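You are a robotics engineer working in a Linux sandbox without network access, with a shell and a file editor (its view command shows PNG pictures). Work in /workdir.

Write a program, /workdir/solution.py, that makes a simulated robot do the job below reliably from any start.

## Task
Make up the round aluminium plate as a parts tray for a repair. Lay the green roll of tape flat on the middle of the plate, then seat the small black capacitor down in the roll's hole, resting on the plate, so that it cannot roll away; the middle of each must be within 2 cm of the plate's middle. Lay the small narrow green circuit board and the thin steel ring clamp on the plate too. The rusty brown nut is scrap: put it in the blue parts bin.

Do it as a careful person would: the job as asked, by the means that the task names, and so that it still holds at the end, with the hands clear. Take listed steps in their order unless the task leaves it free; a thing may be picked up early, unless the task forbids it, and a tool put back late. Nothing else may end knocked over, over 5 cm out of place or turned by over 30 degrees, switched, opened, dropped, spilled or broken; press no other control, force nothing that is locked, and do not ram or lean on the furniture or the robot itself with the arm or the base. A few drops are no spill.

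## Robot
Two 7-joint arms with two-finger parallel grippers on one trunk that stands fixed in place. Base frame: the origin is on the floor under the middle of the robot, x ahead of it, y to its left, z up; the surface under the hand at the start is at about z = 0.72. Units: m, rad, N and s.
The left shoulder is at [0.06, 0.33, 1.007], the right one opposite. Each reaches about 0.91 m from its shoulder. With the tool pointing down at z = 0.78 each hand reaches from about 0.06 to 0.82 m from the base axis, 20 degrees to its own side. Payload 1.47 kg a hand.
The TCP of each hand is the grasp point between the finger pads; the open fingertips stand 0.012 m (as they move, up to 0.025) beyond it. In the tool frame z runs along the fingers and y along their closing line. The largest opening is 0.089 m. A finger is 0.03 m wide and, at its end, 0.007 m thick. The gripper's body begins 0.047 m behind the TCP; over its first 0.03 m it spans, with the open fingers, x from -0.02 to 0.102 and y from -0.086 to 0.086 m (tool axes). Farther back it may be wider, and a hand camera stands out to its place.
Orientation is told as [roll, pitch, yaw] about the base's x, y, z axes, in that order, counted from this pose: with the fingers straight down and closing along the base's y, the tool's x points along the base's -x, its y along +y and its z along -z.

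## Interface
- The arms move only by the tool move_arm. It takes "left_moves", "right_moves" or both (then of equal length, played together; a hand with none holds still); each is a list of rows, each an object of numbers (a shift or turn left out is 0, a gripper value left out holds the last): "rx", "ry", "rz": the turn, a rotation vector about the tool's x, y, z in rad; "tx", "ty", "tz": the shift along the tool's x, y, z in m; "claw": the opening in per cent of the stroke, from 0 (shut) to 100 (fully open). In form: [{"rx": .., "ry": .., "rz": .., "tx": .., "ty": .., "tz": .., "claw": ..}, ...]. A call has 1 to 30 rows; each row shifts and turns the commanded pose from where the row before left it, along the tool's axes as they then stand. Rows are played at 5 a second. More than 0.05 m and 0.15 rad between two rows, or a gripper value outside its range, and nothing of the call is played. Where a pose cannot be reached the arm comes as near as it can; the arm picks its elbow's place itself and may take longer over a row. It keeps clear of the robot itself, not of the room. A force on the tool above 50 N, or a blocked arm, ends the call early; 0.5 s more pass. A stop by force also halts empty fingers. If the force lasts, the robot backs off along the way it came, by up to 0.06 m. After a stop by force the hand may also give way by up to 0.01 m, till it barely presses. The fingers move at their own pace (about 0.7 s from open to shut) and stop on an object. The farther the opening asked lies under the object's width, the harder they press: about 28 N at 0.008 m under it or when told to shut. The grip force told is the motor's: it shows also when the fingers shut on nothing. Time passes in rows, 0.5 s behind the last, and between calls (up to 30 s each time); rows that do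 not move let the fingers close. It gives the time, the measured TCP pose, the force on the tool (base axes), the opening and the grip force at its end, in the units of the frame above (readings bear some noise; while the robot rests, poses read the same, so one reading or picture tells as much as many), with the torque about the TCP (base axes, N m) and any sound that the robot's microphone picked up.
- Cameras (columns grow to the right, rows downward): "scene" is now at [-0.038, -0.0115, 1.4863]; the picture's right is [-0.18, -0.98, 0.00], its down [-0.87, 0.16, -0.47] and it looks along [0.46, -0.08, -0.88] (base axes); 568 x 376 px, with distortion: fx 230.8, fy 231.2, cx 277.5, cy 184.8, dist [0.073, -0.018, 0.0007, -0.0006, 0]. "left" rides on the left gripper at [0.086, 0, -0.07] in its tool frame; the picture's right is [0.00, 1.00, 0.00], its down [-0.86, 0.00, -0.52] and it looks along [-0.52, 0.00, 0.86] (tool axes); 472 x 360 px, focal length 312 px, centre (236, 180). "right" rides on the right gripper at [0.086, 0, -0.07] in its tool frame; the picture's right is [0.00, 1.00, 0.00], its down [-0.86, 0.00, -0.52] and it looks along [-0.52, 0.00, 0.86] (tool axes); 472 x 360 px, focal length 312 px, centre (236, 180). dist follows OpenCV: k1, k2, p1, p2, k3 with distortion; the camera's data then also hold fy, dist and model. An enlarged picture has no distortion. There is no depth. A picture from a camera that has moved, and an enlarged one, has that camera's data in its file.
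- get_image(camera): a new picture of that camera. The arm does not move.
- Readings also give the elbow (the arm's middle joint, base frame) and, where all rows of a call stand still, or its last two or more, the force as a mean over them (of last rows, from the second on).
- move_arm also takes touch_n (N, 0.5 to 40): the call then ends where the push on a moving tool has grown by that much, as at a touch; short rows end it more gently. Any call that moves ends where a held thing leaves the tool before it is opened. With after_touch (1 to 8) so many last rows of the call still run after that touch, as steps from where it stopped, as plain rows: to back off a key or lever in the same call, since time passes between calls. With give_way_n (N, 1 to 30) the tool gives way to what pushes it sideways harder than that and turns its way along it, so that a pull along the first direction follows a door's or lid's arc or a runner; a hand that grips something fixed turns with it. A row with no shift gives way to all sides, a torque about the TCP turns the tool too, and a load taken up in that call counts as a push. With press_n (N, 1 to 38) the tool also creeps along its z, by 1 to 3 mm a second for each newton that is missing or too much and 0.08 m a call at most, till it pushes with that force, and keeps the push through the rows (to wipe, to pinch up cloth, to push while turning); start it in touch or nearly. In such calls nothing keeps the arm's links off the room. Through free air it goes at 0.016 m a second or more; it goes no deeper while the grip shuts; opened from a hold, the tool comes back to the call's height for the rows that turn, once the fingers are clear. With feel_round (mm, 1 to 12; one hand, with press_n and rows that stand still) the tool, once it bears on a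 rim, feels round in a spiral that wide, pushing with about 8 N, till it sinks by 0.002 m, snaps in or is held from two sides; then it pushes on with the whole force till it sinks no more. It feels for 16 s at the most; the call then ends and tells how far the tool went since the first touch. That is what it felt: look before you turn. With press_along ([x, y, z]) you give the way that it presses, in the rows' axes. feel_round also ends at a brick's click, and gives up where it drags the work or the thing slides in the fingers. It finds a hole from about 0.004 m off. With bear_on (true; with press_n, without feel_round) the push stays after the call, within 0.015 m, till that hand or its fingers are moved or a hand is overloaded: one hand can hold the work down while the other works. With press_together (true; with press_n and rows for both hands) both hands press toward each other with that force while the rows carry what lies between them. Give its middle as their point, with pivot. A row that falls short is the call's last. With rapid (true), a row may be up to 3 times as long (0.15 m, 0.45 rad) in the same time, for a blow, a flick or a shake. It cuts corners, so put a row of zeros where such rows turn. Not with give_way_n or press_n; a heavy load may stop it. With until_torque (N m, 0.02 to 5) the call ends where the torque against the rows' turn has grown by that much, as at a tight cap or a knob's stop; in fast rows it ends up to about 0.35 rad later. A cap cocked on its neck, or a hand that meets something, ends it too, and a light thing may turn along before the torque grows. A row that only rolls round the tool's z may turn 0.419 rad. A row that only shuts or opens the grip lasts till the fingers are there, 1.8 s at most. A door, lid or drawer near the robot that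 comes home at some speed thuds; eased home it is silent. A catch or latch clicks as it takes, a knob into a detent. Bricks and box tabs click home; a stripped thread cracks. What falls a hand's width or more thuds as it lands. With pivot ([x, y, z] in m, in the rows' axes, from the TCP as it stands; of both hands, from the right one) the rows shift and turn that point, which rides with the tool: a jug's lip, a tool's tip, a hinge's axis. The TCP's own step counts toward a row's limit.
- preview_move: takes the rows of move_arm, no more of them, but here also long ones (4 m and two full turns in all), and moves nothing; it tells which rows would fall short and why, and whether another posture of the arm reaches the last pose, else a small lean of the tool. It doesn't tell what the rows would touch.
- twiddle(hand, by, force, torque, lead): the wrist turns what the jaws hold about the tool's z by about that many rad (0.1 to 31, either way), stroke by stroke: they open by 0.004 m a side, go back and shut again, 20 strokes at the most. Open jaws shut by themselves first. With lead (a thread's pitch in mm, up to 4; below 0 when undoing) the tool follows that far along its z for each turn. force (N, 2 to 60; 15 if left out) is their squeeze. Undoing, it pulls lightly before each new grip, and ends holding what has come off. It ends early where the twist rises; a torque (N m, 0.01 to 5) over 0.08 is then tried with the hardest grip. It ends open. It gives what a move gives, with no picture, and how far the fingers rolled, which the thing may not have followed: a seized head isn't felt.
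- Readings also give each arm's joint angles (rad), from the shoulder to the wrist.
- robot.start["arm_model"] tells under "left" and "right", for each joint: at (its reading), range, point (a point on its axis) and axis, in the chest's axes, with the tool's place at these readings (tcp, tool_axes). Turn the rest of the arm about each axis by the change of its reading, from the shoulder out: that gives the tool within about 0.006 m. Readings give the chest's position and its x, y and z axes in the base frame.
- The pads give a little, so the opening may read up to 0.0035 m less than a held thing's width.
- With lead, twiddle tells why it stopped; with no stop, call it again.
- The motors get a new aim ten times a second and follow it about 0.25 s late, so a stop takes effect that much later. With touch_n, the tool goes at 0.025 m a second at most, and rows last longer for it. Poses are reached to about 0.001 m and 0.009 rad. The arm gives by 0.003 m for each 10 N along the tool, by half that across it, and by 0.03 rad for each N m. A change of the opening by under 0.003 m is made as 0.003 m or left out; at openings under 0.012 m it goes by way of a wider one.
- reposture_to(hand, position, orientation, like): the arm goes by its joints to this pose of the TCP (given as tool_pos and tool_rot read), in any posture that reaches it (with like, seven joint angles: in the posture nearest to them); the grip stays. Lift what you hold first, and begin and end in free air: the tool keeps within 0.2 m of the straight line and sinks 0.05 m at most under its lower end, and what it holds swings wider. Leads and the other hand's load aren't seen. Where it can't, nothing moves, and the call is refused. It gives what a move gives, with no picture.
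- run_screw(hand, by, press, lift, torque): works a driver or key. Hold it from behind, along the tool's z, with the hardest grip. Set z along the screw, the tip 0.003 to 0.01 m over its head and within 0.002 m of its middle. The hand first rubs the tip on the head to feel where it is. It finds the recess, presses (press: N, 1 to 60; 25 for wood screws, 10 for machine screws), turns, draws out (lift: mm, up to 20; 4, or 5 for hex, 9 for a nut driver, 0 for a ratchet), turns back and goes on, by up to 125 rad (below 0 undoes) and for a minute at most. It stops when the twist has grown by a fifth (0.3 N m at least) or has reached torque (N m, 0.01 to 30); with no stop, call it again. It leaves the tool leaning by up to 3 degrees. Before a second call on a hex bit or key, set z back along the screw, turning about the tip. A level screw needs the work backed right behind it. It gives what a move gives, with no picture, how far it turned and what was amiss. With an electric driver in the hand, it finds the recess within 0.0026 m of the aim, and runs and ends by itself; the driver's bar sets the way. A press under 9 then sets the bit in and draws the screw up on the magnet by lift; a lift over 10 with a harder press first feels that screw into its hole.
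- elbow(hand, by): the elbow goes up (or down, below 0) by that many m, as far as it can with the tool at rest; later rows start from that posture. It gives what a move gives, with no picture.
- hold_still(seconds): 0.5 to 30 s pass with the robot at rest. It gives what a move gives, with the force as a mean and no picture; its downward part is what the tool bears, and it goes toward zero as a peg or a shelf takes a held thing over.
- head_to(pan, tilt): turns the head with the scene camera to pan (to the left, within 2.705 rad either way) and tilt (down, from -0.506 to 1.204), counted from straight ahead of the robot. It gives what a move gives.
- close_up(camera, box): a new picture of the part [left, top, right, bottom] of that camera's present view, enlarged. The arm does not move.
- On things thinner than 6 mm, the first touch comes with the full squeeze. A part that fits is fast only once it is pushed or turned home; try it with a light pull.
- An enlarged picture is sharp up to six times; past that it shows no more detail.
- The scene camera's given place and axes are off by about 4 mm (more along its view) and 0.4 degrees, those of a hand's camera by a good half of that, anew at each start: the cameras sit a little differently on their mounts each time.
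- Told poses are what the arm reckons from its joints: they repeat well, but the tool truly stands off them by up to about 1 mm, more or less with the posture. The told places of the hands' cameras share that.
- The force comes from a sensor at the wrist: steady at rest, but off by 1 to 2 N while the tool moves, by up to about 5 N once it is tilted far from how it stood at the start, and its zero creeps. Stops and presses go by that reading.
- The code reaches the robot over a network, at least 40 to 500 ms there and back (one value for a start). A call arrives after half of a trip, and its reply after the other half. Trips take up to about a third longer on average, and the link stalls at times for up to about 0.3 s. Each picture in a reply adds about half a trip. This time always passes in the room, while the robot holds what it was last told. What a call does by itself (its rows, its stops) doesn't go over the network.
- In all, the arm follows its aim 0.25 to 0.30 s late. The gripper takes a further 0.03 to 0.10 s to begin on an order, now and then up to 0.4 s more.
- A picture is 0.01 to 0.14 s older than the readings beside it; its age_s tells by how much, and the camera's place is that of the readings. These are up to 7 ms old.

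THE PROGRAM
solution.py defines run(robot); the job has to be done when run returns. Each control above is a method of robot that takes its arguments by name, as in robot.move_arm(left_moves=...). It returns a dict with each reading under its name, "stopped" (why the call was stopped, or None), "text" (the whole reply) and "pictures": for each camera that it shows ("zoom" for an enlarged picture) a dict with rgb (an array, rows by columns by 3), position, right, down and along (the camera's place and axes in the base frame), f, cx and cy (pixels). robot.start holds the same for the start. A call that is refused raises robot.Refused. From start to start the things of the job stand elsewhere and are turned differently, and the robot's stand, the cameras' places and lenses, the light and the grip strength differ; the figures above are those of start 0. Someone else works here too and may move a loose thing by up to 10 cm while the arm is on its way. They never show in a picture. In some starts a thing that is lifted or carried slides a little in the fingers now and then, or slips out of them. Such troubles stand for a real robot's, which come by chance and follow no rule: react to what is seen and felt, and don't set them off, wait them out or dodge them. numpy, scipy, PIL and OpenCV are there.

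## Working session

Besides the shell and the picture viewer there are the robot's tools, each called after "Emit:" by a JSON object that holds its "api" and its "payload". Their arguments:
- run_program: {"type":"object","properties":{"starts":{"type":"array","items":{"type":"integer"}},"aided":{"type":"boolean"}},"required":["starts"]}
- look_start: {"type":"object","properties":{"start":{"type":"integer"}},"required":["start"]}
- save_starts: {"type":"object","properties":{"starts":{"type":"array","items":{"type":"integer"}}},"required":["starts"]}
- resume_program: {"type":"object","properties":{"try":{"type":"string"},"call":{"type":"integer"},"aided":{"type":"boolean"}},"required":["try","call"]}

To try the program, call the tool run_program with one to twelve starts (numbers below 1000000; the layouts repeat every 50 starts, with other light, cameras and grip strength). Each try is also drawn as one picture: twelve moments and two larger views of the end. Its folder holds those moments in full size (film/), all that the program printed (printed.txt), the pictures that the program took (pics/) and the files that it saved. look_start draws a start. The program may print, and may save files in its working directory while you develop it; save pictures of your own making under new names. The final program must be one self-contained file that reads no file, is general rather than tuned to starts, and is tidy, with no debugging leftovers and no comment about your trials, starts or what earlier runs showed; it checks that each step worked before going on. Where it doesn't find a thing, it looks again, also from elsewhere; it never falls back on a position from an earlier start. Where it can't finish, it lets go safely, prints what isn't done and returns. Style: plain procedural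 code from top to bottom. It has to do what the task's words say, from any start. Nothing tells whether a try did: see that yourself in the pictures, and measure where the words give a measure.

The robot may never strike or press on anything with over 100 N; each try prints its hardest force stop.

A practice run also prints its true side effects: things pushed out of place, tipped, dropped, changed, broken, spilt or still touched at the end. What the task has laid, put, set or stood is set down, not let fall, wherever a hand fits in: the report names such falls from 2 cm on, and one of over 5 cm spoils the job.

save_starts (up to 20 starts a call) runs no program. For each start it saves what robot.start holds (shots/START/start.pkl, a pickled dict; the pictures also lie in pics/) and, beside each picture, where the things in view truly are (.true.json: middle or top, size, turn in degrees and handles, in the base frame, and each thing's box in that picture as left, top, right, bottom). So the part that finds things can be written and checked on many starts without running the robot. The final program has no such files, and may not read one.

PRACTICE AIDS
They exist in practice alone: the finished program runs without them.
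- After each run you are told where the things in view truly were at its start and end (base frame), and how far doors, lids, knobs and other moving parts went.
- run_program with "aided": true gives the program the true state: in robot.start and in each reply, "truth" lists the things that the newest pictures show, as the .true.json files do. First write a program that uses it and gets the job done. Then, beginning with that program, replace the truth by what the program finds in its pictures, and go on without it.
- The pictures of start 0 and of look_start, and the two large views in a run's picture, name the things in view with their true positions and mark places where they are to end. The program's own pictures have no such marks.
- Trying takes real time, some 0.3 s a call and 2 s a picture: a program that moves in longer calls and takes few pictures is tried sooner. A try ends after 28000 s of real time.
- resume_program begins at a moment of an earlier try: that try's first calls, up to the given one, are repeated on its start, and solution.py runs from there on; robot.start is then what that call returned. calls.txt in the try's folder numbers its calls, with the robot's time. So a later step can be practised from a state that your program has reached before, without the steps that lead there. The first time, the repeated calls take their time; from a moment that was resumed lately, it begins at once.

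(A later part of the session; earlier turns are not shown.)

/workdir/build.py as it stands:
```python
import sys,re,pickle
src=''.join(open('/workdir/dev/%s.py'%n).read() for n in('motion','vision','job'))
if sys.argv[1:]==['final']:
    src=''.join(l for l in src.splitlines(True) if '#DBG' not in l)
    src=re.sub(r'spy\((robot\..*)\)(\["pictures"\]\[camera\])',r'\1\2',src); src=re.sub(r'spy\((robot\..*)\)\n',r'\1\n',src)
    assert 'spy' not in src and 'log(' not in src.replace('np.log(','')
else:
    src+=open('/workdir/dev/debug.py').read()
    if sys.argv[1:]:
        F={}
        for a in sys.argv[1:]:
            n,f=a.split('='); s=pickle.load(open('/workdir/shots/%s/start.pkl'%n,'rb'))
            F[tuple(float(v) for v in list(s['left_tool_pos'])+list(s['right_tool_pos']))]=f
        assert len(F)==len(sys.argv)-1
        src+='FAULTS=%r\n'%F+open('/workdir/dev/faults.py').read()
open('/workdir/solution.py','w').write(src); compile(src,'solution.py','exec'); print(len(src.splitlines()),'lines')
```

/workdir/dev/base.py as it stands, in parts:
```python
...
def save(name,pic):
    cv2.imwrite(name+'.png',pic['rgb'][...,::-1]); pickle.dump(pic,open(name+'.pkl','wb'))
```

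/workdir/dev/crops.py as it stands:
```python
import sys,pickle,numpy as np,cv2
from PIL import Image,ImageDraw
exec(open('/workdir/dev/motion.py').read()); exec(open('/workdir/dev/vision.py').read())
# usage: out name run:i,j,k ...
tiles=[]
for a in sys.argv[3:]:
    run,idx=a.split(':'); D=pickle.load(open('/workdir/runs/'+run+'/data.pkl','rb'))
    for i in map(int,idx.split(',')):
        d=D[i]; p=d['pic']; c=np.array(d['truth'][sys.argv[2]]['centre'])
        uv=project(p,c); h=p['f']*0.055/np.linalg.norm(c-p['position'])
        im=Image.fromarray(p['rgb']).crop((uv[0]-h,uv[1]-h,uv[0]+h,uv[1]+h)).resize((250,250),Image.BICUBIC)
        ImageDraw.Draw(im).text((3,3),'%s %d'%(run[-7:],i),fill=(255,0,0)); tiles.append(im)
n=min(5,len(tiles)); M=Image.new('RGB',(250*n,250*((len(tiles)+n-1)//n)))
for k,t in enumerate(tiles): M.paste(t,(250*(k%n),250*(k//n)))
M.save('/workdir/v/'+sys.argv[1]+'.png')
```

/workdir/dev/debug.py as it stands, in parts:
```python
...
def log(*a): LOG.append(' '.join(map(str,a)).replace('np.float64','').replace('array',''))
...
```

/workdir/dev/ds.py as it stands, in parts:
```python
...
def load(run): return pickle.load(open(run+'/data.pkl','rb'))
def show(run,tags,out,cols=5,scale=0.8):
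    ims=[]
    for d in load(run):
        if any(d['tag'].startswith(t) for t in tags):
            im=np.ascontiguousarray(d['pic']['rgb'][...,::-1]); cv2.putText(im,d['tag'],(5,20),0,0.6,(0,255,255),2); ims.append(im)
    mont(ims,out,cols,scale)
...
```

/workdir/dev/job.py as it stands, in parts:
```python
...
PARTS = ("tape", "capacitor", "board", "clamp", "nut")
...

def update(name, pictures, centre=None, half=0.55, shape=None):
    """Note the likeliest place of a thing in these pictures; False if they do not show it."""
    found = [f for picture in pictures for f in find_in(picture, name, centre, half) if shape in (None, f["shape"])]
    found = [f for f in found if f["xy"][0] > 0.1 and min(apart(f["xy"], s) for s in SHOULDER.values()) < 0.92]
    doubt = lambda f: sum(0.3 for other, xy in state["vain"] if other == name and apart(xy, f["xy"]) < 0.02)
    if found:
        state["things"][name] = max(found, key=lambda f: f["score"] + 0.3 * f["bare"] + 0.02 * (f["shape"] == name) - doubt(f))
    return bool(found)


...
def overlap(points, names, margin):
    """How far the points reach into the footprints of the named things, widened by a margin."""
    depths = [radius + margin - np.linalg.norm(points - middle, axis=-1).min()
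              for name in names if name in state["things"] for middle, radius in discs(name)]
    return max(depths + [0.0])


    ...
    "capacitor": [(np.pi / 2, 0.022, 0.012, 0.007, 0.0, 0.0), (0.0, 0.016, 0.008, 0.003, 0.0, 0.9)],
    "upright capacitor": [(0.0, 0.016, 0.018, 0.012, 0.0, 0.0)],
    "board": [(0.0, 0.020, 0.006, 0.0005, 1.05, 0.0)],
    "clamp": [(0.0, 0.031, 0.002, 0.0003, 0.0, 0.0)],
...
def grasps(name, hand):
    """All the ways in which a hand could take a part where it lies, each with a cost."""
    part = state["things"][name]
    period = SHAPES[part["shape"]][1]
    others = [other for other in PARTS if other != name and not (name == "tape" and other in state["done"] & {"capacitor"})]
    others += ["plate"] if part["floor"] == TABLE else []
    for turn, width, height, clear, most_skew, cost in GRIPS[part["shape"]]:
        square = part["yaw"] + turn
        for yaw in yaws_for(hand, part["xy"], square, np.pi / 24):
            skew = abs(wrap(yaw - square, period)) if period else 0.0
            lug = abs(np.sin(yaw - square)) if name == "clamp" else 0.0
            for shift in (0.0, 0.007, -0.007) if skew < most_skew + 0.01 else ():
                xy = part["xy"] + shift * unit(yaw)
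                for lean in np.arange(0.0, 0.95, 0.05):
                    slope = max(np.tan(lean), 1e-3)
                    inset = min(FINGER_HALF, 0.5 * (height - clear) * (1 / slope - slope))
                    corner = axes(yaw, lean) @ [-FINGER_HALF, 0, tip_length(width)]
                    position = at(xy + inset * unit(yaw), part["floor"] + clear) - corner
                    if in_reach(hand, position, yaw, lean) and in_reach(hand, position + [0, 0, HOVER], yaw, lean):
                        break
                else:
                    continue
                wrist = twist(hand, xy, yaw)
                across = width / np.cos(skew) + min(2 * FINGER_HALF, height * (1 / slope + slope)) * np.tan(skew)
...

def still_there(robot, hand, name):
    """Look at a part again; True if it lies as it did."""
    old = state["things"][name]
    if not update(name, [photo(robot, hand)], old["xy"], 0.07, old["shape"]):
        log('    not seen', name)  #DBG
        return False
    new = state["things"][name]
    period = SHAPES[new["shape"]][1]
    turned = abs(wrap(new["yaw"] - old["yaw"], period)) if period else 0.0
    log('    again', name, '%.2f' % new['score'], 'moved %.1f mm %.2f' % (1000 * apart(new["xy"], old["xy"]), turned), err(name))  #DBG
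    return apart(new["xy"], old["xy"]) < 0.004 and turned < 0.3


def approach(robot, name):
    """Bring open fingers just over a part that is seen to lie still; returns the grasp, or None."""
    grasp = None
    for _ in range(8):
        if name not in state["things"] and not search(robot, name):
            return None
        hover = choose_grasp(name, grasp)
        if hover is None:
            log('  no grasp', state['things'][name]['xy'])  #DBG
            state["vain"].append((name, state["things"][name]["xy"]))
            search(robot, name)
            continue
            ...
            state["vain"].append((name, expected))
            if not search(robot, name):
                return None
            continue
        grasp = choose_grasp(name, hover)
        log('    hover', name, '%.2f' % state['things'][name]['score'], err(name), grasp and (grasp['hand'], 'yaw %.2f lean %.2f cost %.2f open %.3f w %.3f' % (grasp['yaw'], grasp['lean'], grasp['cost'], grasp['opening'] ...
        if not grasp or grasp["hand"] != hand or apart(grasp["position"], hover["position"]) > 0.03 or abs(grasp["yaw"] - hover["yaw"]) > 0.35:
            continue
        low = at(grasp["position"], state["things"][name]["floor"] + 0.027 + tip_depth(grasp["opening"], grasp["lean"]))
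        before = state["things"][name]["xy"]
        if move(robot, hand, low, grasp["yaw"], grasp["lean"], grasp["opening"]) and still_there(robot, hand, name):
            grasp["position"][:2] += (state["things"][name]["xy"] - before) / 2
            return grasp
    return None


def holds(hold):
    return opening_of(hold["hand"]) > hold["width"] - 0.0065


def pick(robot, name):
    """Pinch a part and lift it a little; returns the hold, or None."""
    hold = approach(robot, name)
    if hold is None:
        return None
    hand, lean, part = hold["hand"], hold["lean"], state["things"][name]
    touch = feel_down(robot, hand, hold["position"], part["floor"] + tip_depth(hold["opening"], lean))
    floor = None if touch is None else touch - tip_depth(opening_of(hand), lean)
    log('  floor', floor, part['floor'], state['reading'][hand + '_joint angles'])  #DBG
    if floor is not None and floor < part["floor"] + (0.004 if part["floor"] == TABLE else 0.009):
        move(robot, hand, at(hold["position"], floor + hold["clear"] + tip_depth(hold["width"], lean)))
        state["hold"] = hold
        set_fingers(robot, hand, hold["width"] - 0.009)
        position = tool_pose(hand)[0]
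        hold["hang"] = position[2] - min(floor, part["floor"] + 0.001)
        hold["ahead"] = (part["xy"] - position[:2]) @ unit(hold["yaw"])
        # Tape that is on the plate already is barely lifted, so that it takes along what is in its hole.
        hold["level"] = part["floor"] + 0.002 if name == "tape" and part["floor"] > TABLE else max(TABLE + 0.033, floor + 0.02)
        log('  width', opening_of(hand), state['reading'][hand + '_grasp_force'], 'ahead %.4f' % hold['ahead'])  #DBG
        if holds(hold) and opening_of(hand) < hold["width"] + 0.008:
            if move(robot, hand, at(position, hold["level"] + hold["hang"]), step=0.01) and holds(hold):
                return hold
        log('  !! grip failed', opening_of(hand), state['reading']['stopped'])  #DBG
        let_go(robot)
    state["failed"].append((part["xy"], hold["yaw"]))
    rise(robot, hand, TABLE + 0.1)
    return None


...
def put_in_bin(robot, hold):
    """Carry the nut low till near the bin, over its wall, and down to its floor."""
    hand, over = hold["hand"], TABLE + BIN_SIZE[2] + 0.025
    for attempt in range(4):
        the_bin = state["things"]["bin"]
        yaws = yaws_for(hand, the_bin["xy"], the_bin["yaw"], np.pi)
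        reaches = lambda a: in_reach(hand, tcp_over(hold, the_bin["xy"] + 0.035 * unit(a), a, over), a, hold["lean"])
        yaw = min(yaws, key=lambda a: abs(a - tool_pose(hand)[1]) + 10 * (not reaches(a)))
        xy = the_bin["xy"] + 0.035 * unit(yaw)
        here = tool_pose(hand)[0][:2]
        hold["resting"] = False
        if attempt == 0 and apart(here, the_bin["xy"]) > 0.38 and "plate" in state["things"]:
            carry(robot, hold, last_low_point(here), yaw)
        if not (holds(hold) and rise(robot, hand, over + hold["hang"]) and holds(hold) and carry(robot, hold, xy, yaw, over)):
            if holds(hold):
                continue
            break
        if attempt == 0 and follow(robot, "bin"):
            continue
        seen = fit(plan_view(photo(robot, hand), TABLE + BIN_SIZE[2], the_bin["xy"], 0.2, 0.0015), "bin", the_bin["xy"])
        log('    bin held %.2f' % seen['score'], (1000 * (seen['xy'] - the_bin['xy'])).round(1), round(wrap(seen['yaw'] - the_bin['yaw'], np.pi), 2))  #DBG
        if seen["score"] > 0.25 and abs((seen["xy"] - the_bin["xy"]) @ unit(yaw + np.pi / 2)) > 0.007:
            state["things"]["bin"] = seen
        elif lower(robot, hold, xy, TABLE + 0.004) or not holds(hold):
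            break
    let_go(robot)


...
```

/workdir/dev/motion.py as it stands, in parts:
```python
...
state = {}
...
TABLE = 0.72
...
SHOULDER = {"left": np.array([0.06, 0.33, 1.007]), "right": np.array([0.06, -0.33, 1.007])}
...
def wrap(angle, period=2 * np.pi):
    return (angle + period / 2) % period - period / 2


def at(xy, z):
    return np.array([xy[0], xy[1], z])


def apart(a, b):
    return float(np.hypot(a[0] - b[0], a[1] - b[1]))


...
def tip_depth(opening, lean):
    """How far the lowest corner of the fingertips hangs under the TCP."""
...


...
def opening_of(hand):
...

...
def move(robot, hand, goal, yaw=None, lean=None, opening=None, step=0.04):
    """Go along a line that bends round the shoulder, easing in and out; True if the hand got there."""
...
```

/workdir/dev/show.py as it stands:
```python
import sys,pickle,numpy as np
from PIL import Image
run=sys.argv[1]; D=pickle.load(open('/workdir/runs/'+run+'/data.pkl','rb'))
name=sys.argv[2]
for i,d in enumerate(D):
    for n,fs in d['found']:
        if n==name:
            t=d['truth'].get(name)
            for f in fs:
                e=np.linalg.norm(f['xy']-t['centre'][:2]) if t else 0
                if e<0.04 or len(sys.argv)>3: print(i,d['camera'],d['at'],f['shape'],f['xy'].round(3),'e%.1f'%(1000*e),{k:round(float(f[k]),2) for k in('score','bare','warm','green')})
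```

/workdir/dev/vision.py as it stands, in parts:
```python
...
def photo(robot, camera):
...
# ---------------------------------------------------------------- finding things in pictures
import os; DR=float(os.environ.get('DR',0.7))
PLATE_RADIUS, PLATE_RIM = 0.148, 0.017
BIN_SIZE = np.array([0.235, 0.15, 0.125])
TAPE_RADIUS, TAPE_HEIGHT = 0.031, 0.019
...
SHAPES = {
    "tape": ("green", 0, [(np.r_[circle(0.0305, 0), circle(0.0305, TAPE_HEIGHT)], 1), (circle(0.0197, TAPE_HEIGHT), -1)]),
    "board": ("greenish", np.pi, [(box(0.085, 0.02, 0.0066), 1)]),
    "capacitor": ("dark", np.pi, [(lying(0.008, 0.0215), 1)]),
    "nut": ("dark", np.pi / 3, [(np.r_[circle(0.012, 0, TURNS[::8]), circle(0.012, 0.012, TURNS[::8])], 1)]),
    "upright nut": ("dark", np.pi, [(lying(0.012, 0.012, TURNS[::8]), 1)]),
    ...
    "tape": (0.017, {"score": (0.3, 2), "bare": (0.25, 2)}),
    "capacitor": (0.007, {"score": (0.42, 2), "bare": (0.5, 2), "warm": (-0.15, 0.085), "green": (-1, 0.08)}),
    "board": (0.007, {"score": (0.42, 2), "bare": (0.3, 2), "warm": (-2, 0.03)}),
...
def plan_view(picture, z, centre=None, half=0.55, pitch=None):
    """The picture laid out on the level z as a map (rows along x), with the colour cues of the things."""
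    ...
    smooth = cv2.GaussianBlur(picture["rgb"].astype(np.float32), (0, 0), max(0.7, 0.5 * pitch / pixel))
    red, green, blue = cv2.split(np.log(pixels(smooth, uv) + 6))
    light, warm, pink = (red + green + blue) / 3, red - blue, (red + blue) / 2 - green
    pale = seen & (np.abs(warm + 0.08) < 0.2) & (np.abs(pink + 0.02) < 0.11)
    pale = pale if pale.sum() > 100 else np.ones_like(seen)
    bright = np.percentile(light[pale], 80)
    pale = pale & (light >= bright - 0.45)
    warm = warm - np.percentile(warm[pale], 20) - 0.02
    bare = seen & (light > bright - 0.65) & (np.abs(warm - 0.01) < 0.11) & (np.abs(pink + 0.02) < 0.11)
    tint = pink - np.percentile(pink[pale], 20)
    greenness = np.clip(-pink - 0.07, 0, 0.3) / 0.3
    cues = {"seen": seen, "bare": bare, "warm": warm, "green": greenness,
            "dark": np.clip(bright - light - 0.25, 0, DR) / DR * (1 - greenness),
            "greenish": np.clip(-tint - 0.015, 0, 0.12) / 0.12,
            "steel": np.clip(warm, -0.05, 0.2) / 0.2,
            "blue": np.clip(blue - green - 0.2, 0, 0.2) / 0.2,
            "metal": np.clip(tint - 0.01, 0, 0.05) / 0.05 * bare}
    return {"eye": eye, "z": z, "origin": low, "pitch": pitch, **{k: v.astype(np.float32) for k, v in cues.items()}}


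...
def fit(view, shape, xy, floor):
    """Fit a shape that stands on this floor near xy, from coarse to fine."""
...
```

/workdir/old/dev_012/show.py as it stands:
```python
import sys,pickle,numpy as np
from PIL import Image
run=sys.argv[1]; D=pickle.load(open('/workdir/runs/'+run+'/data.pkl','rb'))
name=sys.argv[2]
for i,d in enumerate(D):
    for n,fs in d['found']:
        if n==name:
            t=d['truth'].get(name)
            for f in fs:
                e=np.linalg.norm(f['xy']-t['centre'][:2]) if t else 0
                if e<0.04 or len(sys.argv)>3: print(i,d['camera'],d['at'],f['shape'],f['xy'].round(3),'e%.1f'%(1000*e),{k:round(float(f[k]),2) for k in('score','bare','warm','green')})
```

```bash
cd /workdir && grep -c "search plate" runs/01*/log.txt | grep -v ":0"; python3 dev/show.py 012_start4 plate all | head -24; python3 - <<'EOF'
import pickle,numpy as np,cv2
from PIL import Image
exec(open('/workdir/dev/motion.py').read()); exec(open('/workdir/dev/vision.py').read())
D=pickle.load(open('/workdir/runs/012_start4/data.pkl','rb'))
ims=[]
for i in (19,20,30):
    p=dict(D[i]['pic'],clear=D[i]['pic']['clear'].astype(np.float32))
    v=plan_view(p,.737,None,.55,.0015)
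    m=cv2.resize((v['metal']*255).astype(np.uint8),(472,360)); b=cv2.resize((v['bare']*255).astype(np.uint8),(472,360))
    ims.append(np.vstack([cv2.resize(p['rgb'],(472,360)),np.dstack([m,m,b])]))
Image.fromarray(np.hstack(ims)).save('/workdir/v/a.png')
EOF
```

```text
runs/012_start4/log.txt:8
1 scene 3 plate [ 0.409 -0.007] e5.2 {'score': 0.93, 'bare': 1.0, 'warm': 0.01, 'green': 0.0}
10 right 5 plate [ 0.409 -0.002] e1.8 {'score': 0.96, 'bare': 1.0, 'warm': 0.02, 'green': 0.0}
14 scene 12 plate [ 0.409 -0.006] e4.9 {'score': 0.79, 'bare': 0.97, 'warm': 0.01, 'green': 0.0}
14 scene 12 plate [0.721 0.213] e377.3 {'score': 0.14, 'bare': 0.75, 'warm': 0.03, 'green': 0.0}
15 left 13 plate [ 0.409 -0.002] e2.4 {'score': 0.81, 'bare': 1.0, 'warm': 0.06, 'green': 0.0}
19 left 23 plate [ 0.404 -0.017] e17.1 {'score': 0.22, 'bare': 0.72, 'warm': 0.04, 'green': 0.0}
20 left 24 plate [ 0.407 -0.007] e6.6 {'score': 0.39, 'bare': 1.0, 'warm': 0.04, 'green': 0.0}
20 left 24 plate [0.237 0.047] e180.8 {'score': 0.08, 'bare': 0.85, 'warm': 0.02, 'green': 0.0}
22 scene 24 plate [ 0.409 -0.007] e5.2 {'score': 0.93, 'bare': 1.0, 'warm': 0.01, 'green': 0.0}
30 left 25 plate [ 0.409 -0.002] e1.6 {'score': 0.87, 'bare': 1.0, 'warm': 0.05, 'green': 0.0}
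48 left 40 plate [ 0.409 -0.002] e1.8 {'score': 0.49, 'bare': 1.0, 'warm': 0.1, 'green': 0.0}
48 left 40 plate [0.237 0.048] e181.3 {'score': 0.07, 'bare': 0.86, 'warm': 0.02, 'green': 0.0}
66 left 56 plate [ 0.406 -0.008] e7.9 {'score': 0.36, 'bare': 1.0, 'warm': 0.07, 'green': 0.0}
66 left 56 plate [0.232 0.03 ] e181.5 {'score': 0.08, 'bare': 0.73, 'warm': 0.02, 'green': 0.0}
67 left 57 plate [ 0.403 -0.011] e12.5 {'score': 0.33, 'bare': 0.77, 'warm': 0.05, 'green': 0.0}
67 left 57 plate [0.237 0.047] e180.6 {'score': 0.08, 'bare': 0.7, 'warm': 0.02, 'green': 0.0}
69 scene 57 plate [ 0.409 -0.006] e4.7 {'score': 0.93, 'bare': 1.0, 'warm': 0.01, 'green': 0.0}
77 left 58 plate [ 0.409 -0.001] e2.0 {'score': 0.68, 'bare': 1.0, 'warm': 0.08, 'green': 0.0}
77 left 58 plate [0.275 0.033] e140.7 {'score': 0.08, 'bare': 0.85, 'warm': 0.01, 'green': 0.01}
95 left 73 plate [ 0.409 -0.002] e2.1 {'score': 0.66, 'bare': 1.0, 'warm': 0.08, 'green': 0.0}
111 left 86 plate [ 0.406 -0.008] e7.8 {'score': 0.4, 'bare': 1.0, 'warm': 0.04, 'green': 0.0}
111 left 86 plate [0.237 0.048] e181.4 {'score': 0.08, 'bare': 0.85, 'warm': 0.01, 'green': 0.0}
115 scene 95 plate [ 0.408 -0.006] e5.1 {'score': 0.76, 'bare': 0.96, 'warm': 0.01, 'green': 0.0}
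115 scene 95 plate [0.68  0.207] e340.1 {'score': 0.13, 'bare': 0.83, 'warm': 0.03, 'green': 0.0}
```

View /workdir/v/a.png

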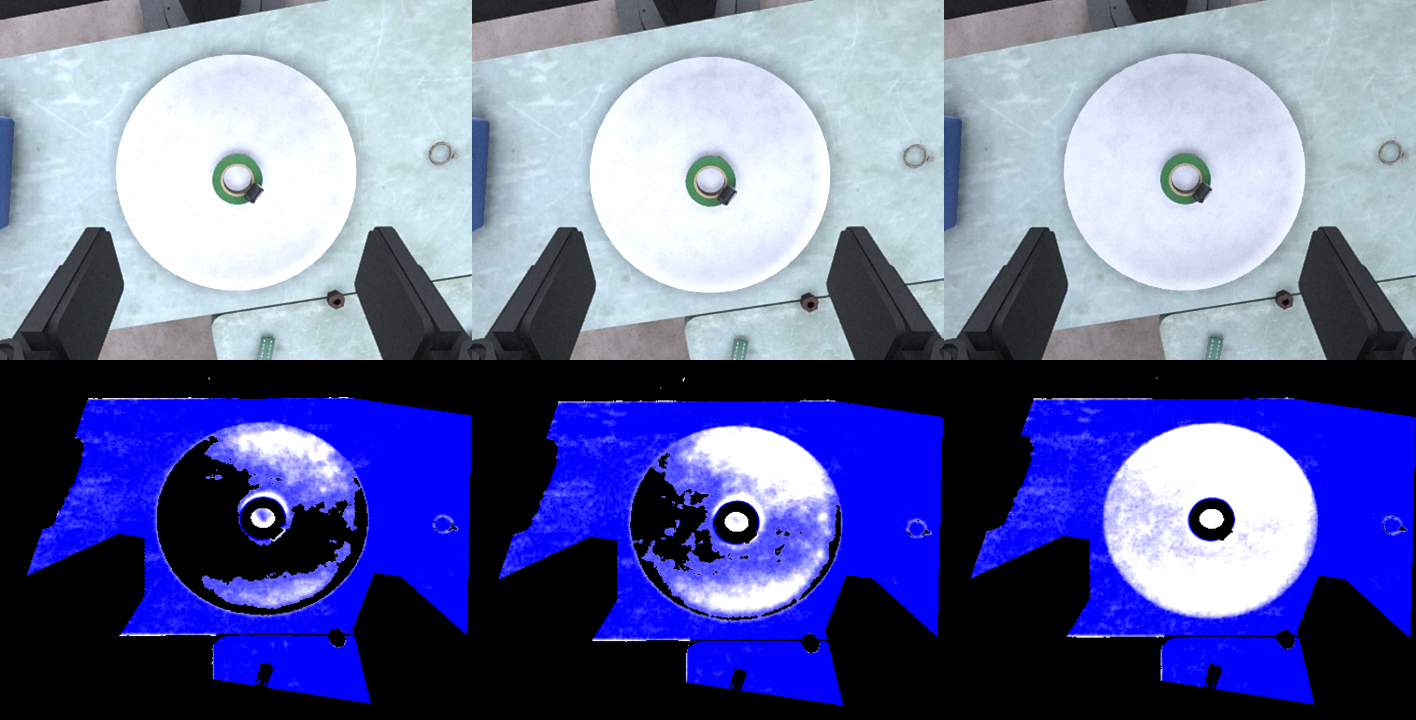

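```bash
cd /workdir && python3 - <<'EOF'
p='/workdir/dev/vision.py'; s=open(p).read()
s=s.replace("import os; DR=float(os.environ.get('DR',0.7))\n","")
old=s[s.index("    bare = seen & (light > bright"):s.index('    return {"eye": eye')]
new='''    glare = np.maximum(green, blue) > np.log(256)
    bare = seen & (glare | (light > bright - 0.65) & (np.abs(warm - 0.01) < 0.11) & (np.abs(pink + 0.02) < 0.11))
    tint = pink - np.percentile(pink[pale], 20)
    cues = {"seen": seen, "bare": bare, "warm": warm,
            "dark": np.clip(bright - light - 0.25, 0, 0.7) / 0.7,
            "green": np.clip(-pink - 0.07, 0, 0.3) / 0.3,
            "greenish": np.clip(-tint - 0.015, 0, 0.12) / 0.12,
            "steel": np.clip(warm, -0.05, 0.2) / 0.2,
            "blue": np.clip(blue - green - 0.2, 0, 0.2) / 0.2,
            "metal": np.maximum(np.clip(tint - 0.01, 0, 0.05) / 0.05, glare) * bare}
    if "tape" in state["things"]:
        x, y = state["things"]["tape"]["xy"]
        cues["dark"] *= 1 - cues["green"] * (np.hypot(xs - x, ys - y) < 2 * TAPE_RADIUS)
'''
s=s.replace(old,new)
s=s.replace('''"capacitor": (0.007, {"score": (0.42, 2), "bare": (0.5, 2),''','''"capacitor": (0.007, {"score": (0.42, 2), "bare": (0.5, 2),''')
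open(p,'w').write(s)

p='/workdir/dev/job.py'; s=open(p).read()
s=s.replace('''def update(name, pictures, centre=None, half=0.55, shape=None):''','''def update(name, pictures, centre=None, half=0.55):''')
s=s.replace(''' if shape in (None, f["shape"])]''',''']''')
s=s.replace('''    "upright capacitor": [(0.0, 0.016, 0.018, 0.012, 0.0, 0.0)],
''','')
s=s.replace('''    others = [other for other in PARTS if other != name and not (name == "tape" and other in state["done"] & {"capacitor"})]
    others += ["plate"] if part["floor"] == TABLE else []
''','''    others = [other for other in PARTS + ("plate",) if not overlap(part["xy"], [other], 0.006)]
''')
old=s[s.index("def still_there"):s.index("def approach")]
new='''def drift(robot, hand, part):
    """Look at a part again from close by; how far off it seems, or None if it no longer lies as it did."""
    new = fit(plan_view(photo(robot, hand), part["floor"], part["xy"], 0.07), part["shape"], part["xy"], part["floor"])
    period = SHAPES[part["shape"]][1]
    turned = abs(wrap(new["yaw"] - part["yaw"], period)) if period else 0.0
    log('    again', part['shape'], '%.2f' % new['score'], 'moved %.1f mm %.2f' % (1000 * apart(new["xy"], part["xy"]), turned))  #DBG
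    return new["xy"] - part["xy"] if new["score"] > 0.25 and apart(new["xy"], part["xy"]) < 0.004 and turned < 0.3 else None


'''
s=s.replace(old,new)
s=s.replace('''    grasp = None
    for _ in range(8):''','''    grasp, doubted = None, None
    for _ in range(8):''')
old=s[s.index('        low = at(grasp["position"]'):s.index("def holds")]
new='''        part = state["things"][name]
        low = at(grasp["position"], part["floor"] + 0.027 + tip_depth(grasp["opening"], grasp["lean"]))
        if not move(robot, hand, low, grasp["yaw"], grasp["lean"], grasp["opening"]):
            continue
        # The close look can be fooled by reflections; a part seen twice in the same place from above lies still.
        shift = np.zeros(2) if doubted and apart(doubted["xy"], part["xy"]) < 0.002 else drift(robot, hand, part)
        if shift is not None:
            grasp["position"][:2] += shift / 2
            return dict(grasp, xy=part["xy"] + shift / 2)
        doubted = part
    return None


'''
s=s.replace(old,new)
s=s.replace('''    floor = None if touch is None else touch - tip_depth(opening_of(hand), lean)
''','''    floor = part["floor"] if touch is None else touch - tip_depth(opening_of(hand), lean)
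''')
s=s.replace("    if floor is not None and floor < part","    if floor < part")
s=s.replace('''hold["ahead"] = (part["xy"] - position[:2])''','''hold["ahead"] = (hold["xy"] - position[:2])''')
s=s.replace('''"bin", the_bin["xy"])
        log('    bin held''','''"bin", the_bin["xy"], TABLE)
        log('    bin held''')
open(p,'w').write(s)
EOF
grep -n "def overlap" -A 6 dev/job.py; python3 dev/ev2.py '01[012]_' capacitor nut plate && python3 dev/rep2.py
```

```text
100:def overlap(points, names, margin):
101-    """How far the points reach into the footprints of the named things, widened by a margin."""
102-    depths = [radius + margin - np.linalg.norm(points - middle, axis=-1).min()
103-              for name in names if name in state["things"] for middle, radius in discs(name)]
104-    return max(depths + [0.0])
105-
106-
capacitor scene n 104 ok 100 score [0.42 0.54 0.68] e [ 5.7 11.9 15.9] odd shape 0
    FP 32 
       012_start20 7 [0.97 0.24] capa e742.3 s0.61 b0.77 w-0.05 g0.00 z0.720  
       012_start22 7 [0.97 0.24] capa e578.5 s0.60 b0.78 w-0.02 g0.03 z0.720  
       012_start1 7 [0.98 0.3 ] capa e471.5 s0.60 b0.76 w-0.08 g0.00 z0.720 
capacitor high n 1 ok 1 score [0.87 0.87 0.87] e [0.7 0.7 0.7] odd shape 0
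    FP 3 
       012_start20 22 [0.08 0.46] capa e304.0 s0.46 b0.57 w-0.02 g0.00 z0.720  
       012_start5 37 [0.9  0.23] capa e618.3 s0.45 b0.65 w-0.07 g0.00 z0.720  
       012_start5 69 [0.9  0.23] capa e618.5 s0.45 b0.64 w-0.05 g0.00 z0.720 
capacitor hover n 52 ok 51 score [0.47 0.62 0.73] e [1.3 2.5 4.2] odd shape 0
         010_start12 16 z 0.728 capa e4.2 s0.58 b0.87 w0.00 g0.00 z0.720 
    near 012_start1 57 z 0.73 capa e4.4 s0.48 b0.71 w-0.04 g0.00 z0.722 
    near 012_start1 62 z 0.73 capa e4.6 s0.48 b0.74 w-0.03 g0.00 z0.722 
         012_start20 21 z 0.728 None
    near 012_start5 23 z 0.73 capa e6.9 s0.51 b0.72 w-0.02 g0.00 z0.722 
capacitor low n 42 ok 42 score [0.53 0.59 0.69] e [1.  2.  4.5] odd shape 0
    near 012_start1 22 z 0.73 capa e11.1 s0.40 b0.64 w-0.02 g0.00 z0.722 REJ
    near 012_start1 39 z 0.73 capa e11.4 s0.41 b0.64 w-0.00 g0.00 z0.722 REJ
    near 012_start1 56 z 0.73 capa e10.0 s0.48 b0.65 w-0.01 g0.00 z0.722 
    near 012_start1 89 z 0.73 capa e11.1 s0.40 b0.64 w-0.02 g0.00 z0.722 REJ
    near 012_start1 99 z 0.73 capa e11.4 s0.41 b0.64 w-0.01 g0.00 z0.722 REJ
         012_start18 18 z 0.728 capa e4.5 s0.53 b0.95 w-0.02 g0.00 z0.720 
    near 012_start2 28 z 0.73 capa e13.7 s0.45 b0.70 w-0.02 g0.00 z0.722 
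    near 012_start2 42 z 0.73 capa e15.8 s0.43 b0.74 w-0.02 g0.00 z0.722 
         012_start20 30 z 0.728 capa e4.5 s0.62 b1.00 w-0.02 g0.00 z0.720 
    near 012_start4 33 z 0.749 capa e16.5 s0.50 b0.67 w-0.02 g0.00 z0.722 
    near 012_start4 57 z 0.749 capa e16.4 s0.50 b0.68 w-0.01 g0.00 z0.722 
    near 012_start4 128 z 0.749 capa e0.7 s0.57 b0.45 w-0.00 g0.00 z0.741 REJ
nut scene n 93 ok 91 score [0.45 0.76 0.89] e [ 6.9 13.  15.9] odd shape 1
    FP 13 
       010_start13 5 [0.19 0.51] upri e537.5 s0.55 b0.57 w0.12 g0.00 z0.720  
       011_start76 5 [0.19 0.52] upri e231.5 s0.53 b0.59 w0.09 g0.00 z0.720  
       010_start13 5 [0.19 0.51] upri e538.5 s0.51 b0.53 w0.13 g0.00 z0.720 
nut high n 1 ok 1 score [0.57 0.57 0.57] e [0.9 0.9 0.9] odd shape 1
nut hover n 95 ok 94 score [0.54 0.78 0.87] e [1.1 1.9 3. ] odd shape 5
    FP 1 
       011_start78 34 [0.8  0.13] upri e105.2 s0.45 b0.53 w0.49 g0.00 z0.720 
         012_start10 36 z 0.73 nut e4.5 s0.44 b0.72 w0.19 g0.00 z0.720 REJ
nut low n 73 ok 73 score [0.67 0.77 0.83] e [1.1 3.  4.4] odd shape 8
         010_start19 34 z 0.726 upri e4.1 s0.83 b1.00 w0.24 g0.00 z0.720 
         012_start4 207 z 0.726 upri e4.4 s0.77 b0.97 w0.23 g0.00 z0.720 
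         012_start9 33 z 0.726 upri e4.1 s0.80 b1.00 w0.21 g0.00 z0.720 
plate scene n 37 ok 37 score [0.6  0.77 0.93] e [ 5.2 10.7 13.5] odd shape 0
plate high n 38 ok 38 score [0.9  0.94 0.95] e [1.  2.2 3.3] odd shape 0
    near 012_start14 15 z 0.729 plat e4.4 s0.96 b1.00 w0.00 g0.00 z0.720 
```

```bash
cd /workdir && python3 - <<'EOF'
p='/workdir/dev/vision.py'; s=open(p).read()
s=s.replace('''        x, y = state["things"]["tape"]["xy"]
        cues["dark"] *= 1 - cues["green"] * (np.hypot(xs - x, ys - y) < 2 * TAPE_RADIUS)
''','''        # To a part that lies against the tape or on it, the tape is just ground.
        x, y = state["things"]["tape"]["xy"]
        tape = cues["green"] * (np.hypot(xs - x, ys - y) < 2 * TAPE_RADIUS)
        cues.update(dark=cues["dark"] * (1 - tape), bare=np.maximum(bare, 0.5 * tape))
''')
open(p,'w').write(s)
p='/workdir/dev/job.py'; s=open(p).read()
s=s.replace("for s in SHOULDER.values()) < 0.92]","for s in SHOULDER.values()) < 0.89]")
open(p,'w').write(s)
EOF
python3 dev/ev2.py '01[012]_' capacitor nut board clamp && python3 dev/rep2.py | grep -v "start1 \|start2 "; python3 build.py 1=capside 2=capend 4=capontape 5=caprim 9=nutplate 14=boardtape 18=clamptape 23=clampboard 24=taperim 25=moved 26=blindhead 27=giveup
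```

```text
board scene n 100 ok 95 score [0.43 0.52 0.81] e [ 5.6 13.3 22.3] odd shape 0
    FP 14 
       011_start67 4 [0.72 0.11] boar e44.2 s0.53 b0.91 w-0.24 g0.83 z0.720  
       012_start14 4 [ 0.58 -0.05] boar e40.1 s0.53 b0.84 w-0.12 g0.50 z0.720  
       011_start67 3 [0.72 0.11] boar e44.0 s0.52 b0.86 w-0.24 g0.81 z0.720 
board high n 102 ok 102 score [0.68 0.99 1.  ] e [1.2 2.4 3.4] odd shape 0
    FP 1 
       012_start17 25 [0.52 0.04] boar e40.1 s0.43 b0.93 w-0.30 g0.87 z0.722 
    near 011_start68 31 z 0.725 boar e4.6 s0.99 b1.00 w-0.22 g0.73 z0.722 
    near 012_start14 26 z 0.744 boar e4.2 s0.76 b0.78 w-0.26 g0.87 z0.741 
    near 012_start14 62 z 0.744 boar e4.1 s0.76 b0.78 w-0.26 g0.88 z0.741 
    near 012_start14 98 z 0.744 boar e4.3 s0.75 b0.79 w-0.25 g0.86 z0.741 
    near 012_start14 134 z 0.744 boar e4.1 s0.76 b0.79 w-0.25 g0.86 z0.741 
board hover n 42 ok 42 score [0.78 0.95 1.  ] e [1.3 2.3 8.3] odd shape 0
    FP 1 
       012_start17 26 [0.6  0.07] boar e48.0 s0.47 b0.89 w-0.24 g0.66 z0.720 
         012_start17 26 z 0.735 boar e8.3 s0.78 b0.87 w-0.23 g0.70 z0.736 
board low n 41 ok 41 score [0.67 0.85 0.99] e [1.1 1.9 3.5] odd shape 0
    near 012_start14 28 z 0.744 boar e24.1 s0.40 b0.71 w-0.28 g1.00 z0.722 REJ
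    near 012_start14 46 z 0.744 boar e26.0 s0.42 b0.71 w-0.25 g1.00 z0.722 
    near 012_start14 100 z 0.744 boar e24.5 s0.41 b0.71 w-0.27 g1.00 z0.722 REJ
capacitor scene n 104 ok 100 score [0.42 0.54 0.68] e [ 5.7 11.9 15.9] odd shape 0
    FP 32 
       012_start20 7 [0.97 0.24] capa e742.3 s0.61 b0.77 w-0.05 g0.00 z0.720  
       012_start22 7 [0.97 0.24] capa e578.5 s0.60 b0.78 w-0.02 g0.03 z0.720  
capacitor high n 1 ok 1 score [0.87 0.87 0.87] e [0.7 0.7 0.7] odd shape 0
    FP 3 
       012_start20 22 [0.08 0.46] capa e304.0 s0.46 b0.57 w-0.02 g0.00 z0.720  
       012_start5 37 [0.9  0.23] capa e618.3 s0.45 b0.65 w-0.07 g0.00 z0.720  
       012_start5 69 [0.9  0.23] capa e618.5 s0.45 b0.64 w-0.05 g0.00 z0.720 
capacitor hover n 52 ok 51 score [0.47 0.62 0.73] e [1.3 2.5 4.2] odd shape 0
         010_start12 16 z 0.728 capa e4.2 s0.58 b0.87 w0.00 g0.00 z0.720 
         012_start20 21 z 0.728 None
    near 012_start5 23 z 0.73 capa e6.9 s0.51 b0.86 w-0.02 g0.00 z0.722 
capacitor low n 42 ok 42 score [0.53 0.59 0.69] e [1.  2.  4.5] odd shape 0
         012_start18 18 z 0.728 capa e4.5 s0.53 b0.95 w-0.02 g0.00 z0.720 
         012_start20 30 z 0.728 capa e4.5 s0.62 b1.00 w-0.02 g0.00 z0.720 
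    near 012_start4 33 z 0.749 capa e16.4 s0.50 b0.70 w-0.02 g0.00 z0.722 
    near 012_start4 57 z 0.749 capa e16.4 s0.50 b0.71 w-0.01 g0.00 z0.722 
clamp scene n 117 ok 86 score [0.43 0.51 0.57] e [ 6.1 12.4 20.6] odd shape 0
    FP 4 
       010_start8 3 [0.35 0.23] clam e217.0 s0.38 b0.51 w0.25 g0.00 z0.739  
       012_start20 6 [0.36 0.27] clam e152.4 s0.34 b0.46 w0.26 g0.00 z0.739  
       010_start15 2 [0.23 0.25] clam e234.0 s0.34 b0.54 w0.24 g0.00 z0.739 
clamp high n 55 ok 54 score [0.47 0.57 0.67] e [1.2 2.4 3.7] odd shape 0
    near 012_start18 148 z 0.743 clam e4.7 s0.64 b0.58 w0.17 g0.00 z0.741 
clamp hover n 40 ok 40 score [0.59 0.67 0.73] e [1.2 1.9 3. ] odd shape 0
clamp low n 38 ok 38 score [0.71 0.78 0.83] e [1.1 1.8 2.4] odd shape 0
    near 012_start18 32 z 0.743 clam e17.3 s0.46 b0.59 w0.23 g0.00 z0.722 
    near 012_start18 92 z 0.743 clam e17.3 s0.46 b0.59 w0.24 g0.00 z0.722 
nut scene n 93 ok 91 score [0.45 0.76 0.89] e [ 6.9 13.  15.9] odd shape 1
    FP 15 
       010_start13 5 [0.19 0.51] upri e537.5 s0.55 b0.57 w0.12 g0.00 z0.720  
       011_start76 5 [0.19 0.52] upri e231.5 s0.53 b0.59 w0.09 g0.00 z0.720  
       012_start9 5 [0.49 0.2 ] upri e293.5 s0.51 b0.52 w0.32 g0.00 z0.739 
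nut high n 1 ok 1 score [0.57 0.57 0.57] e [0.9 0.9 0.9] odd shape 1
nut hover n 95 ok 94 score [0.54 0.78 0.87] e [1.1 1.9 3. ] odd shape 5
    FP 1 
       011_start78 34 [0.8  0.13] upri e105.2 s0.45 b0.53 w0.49 g0.00 z0.720 
         012_start10 36 z 0.73 nut e4.5 s0.44 b0.72 w0.19 g0.00 z0.720 REJ
nut low n 73 ok 73 score [0.67 0.77 0.83] e [1.1 3.  4.4] odd shape 8
         010_start19 34 z 0.726 upri e4.1 s0.83 b1.00 w0.24 g0.00 z0.720 
         012_start4 207 z 0.726 upri e4.4 s0.77 b0.97 w0.23 g0.00 z0.720 
         012_start9 33 z 0.726 upri e4.1 s0.80 b1.00 w0.21 g0.00 z0.720 
1133 lines
```

```bash
cd /workdir && python3 - <<'EOF'
p='/workdir/dev/vision.py'; s=open(p).read()
old=s[s.index("        # To a part that lies against"):s.index('    return {"eye": eye')]
s=s.replace(old,'''        # The tape's dark green must not merge with a dark part that lies against it or on it.
        x, y = state["things"]["tape"]["xy"]
        cues["dark"] *= 1 - cues["green"] * (np.hypot(xs - x, ys - y) < 2 * TAPE_RADIUS)
''')
open(p,'w').write(s)
EOF
python3 build.py 1=capside 2=capend 4=capontape 5=caprim 9=nutplate 14=boardtape 18=clamptape 23=clampboard 24=taperim 25=moved 26=blindhead 27=giveup
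```

```text
1132 lines
```

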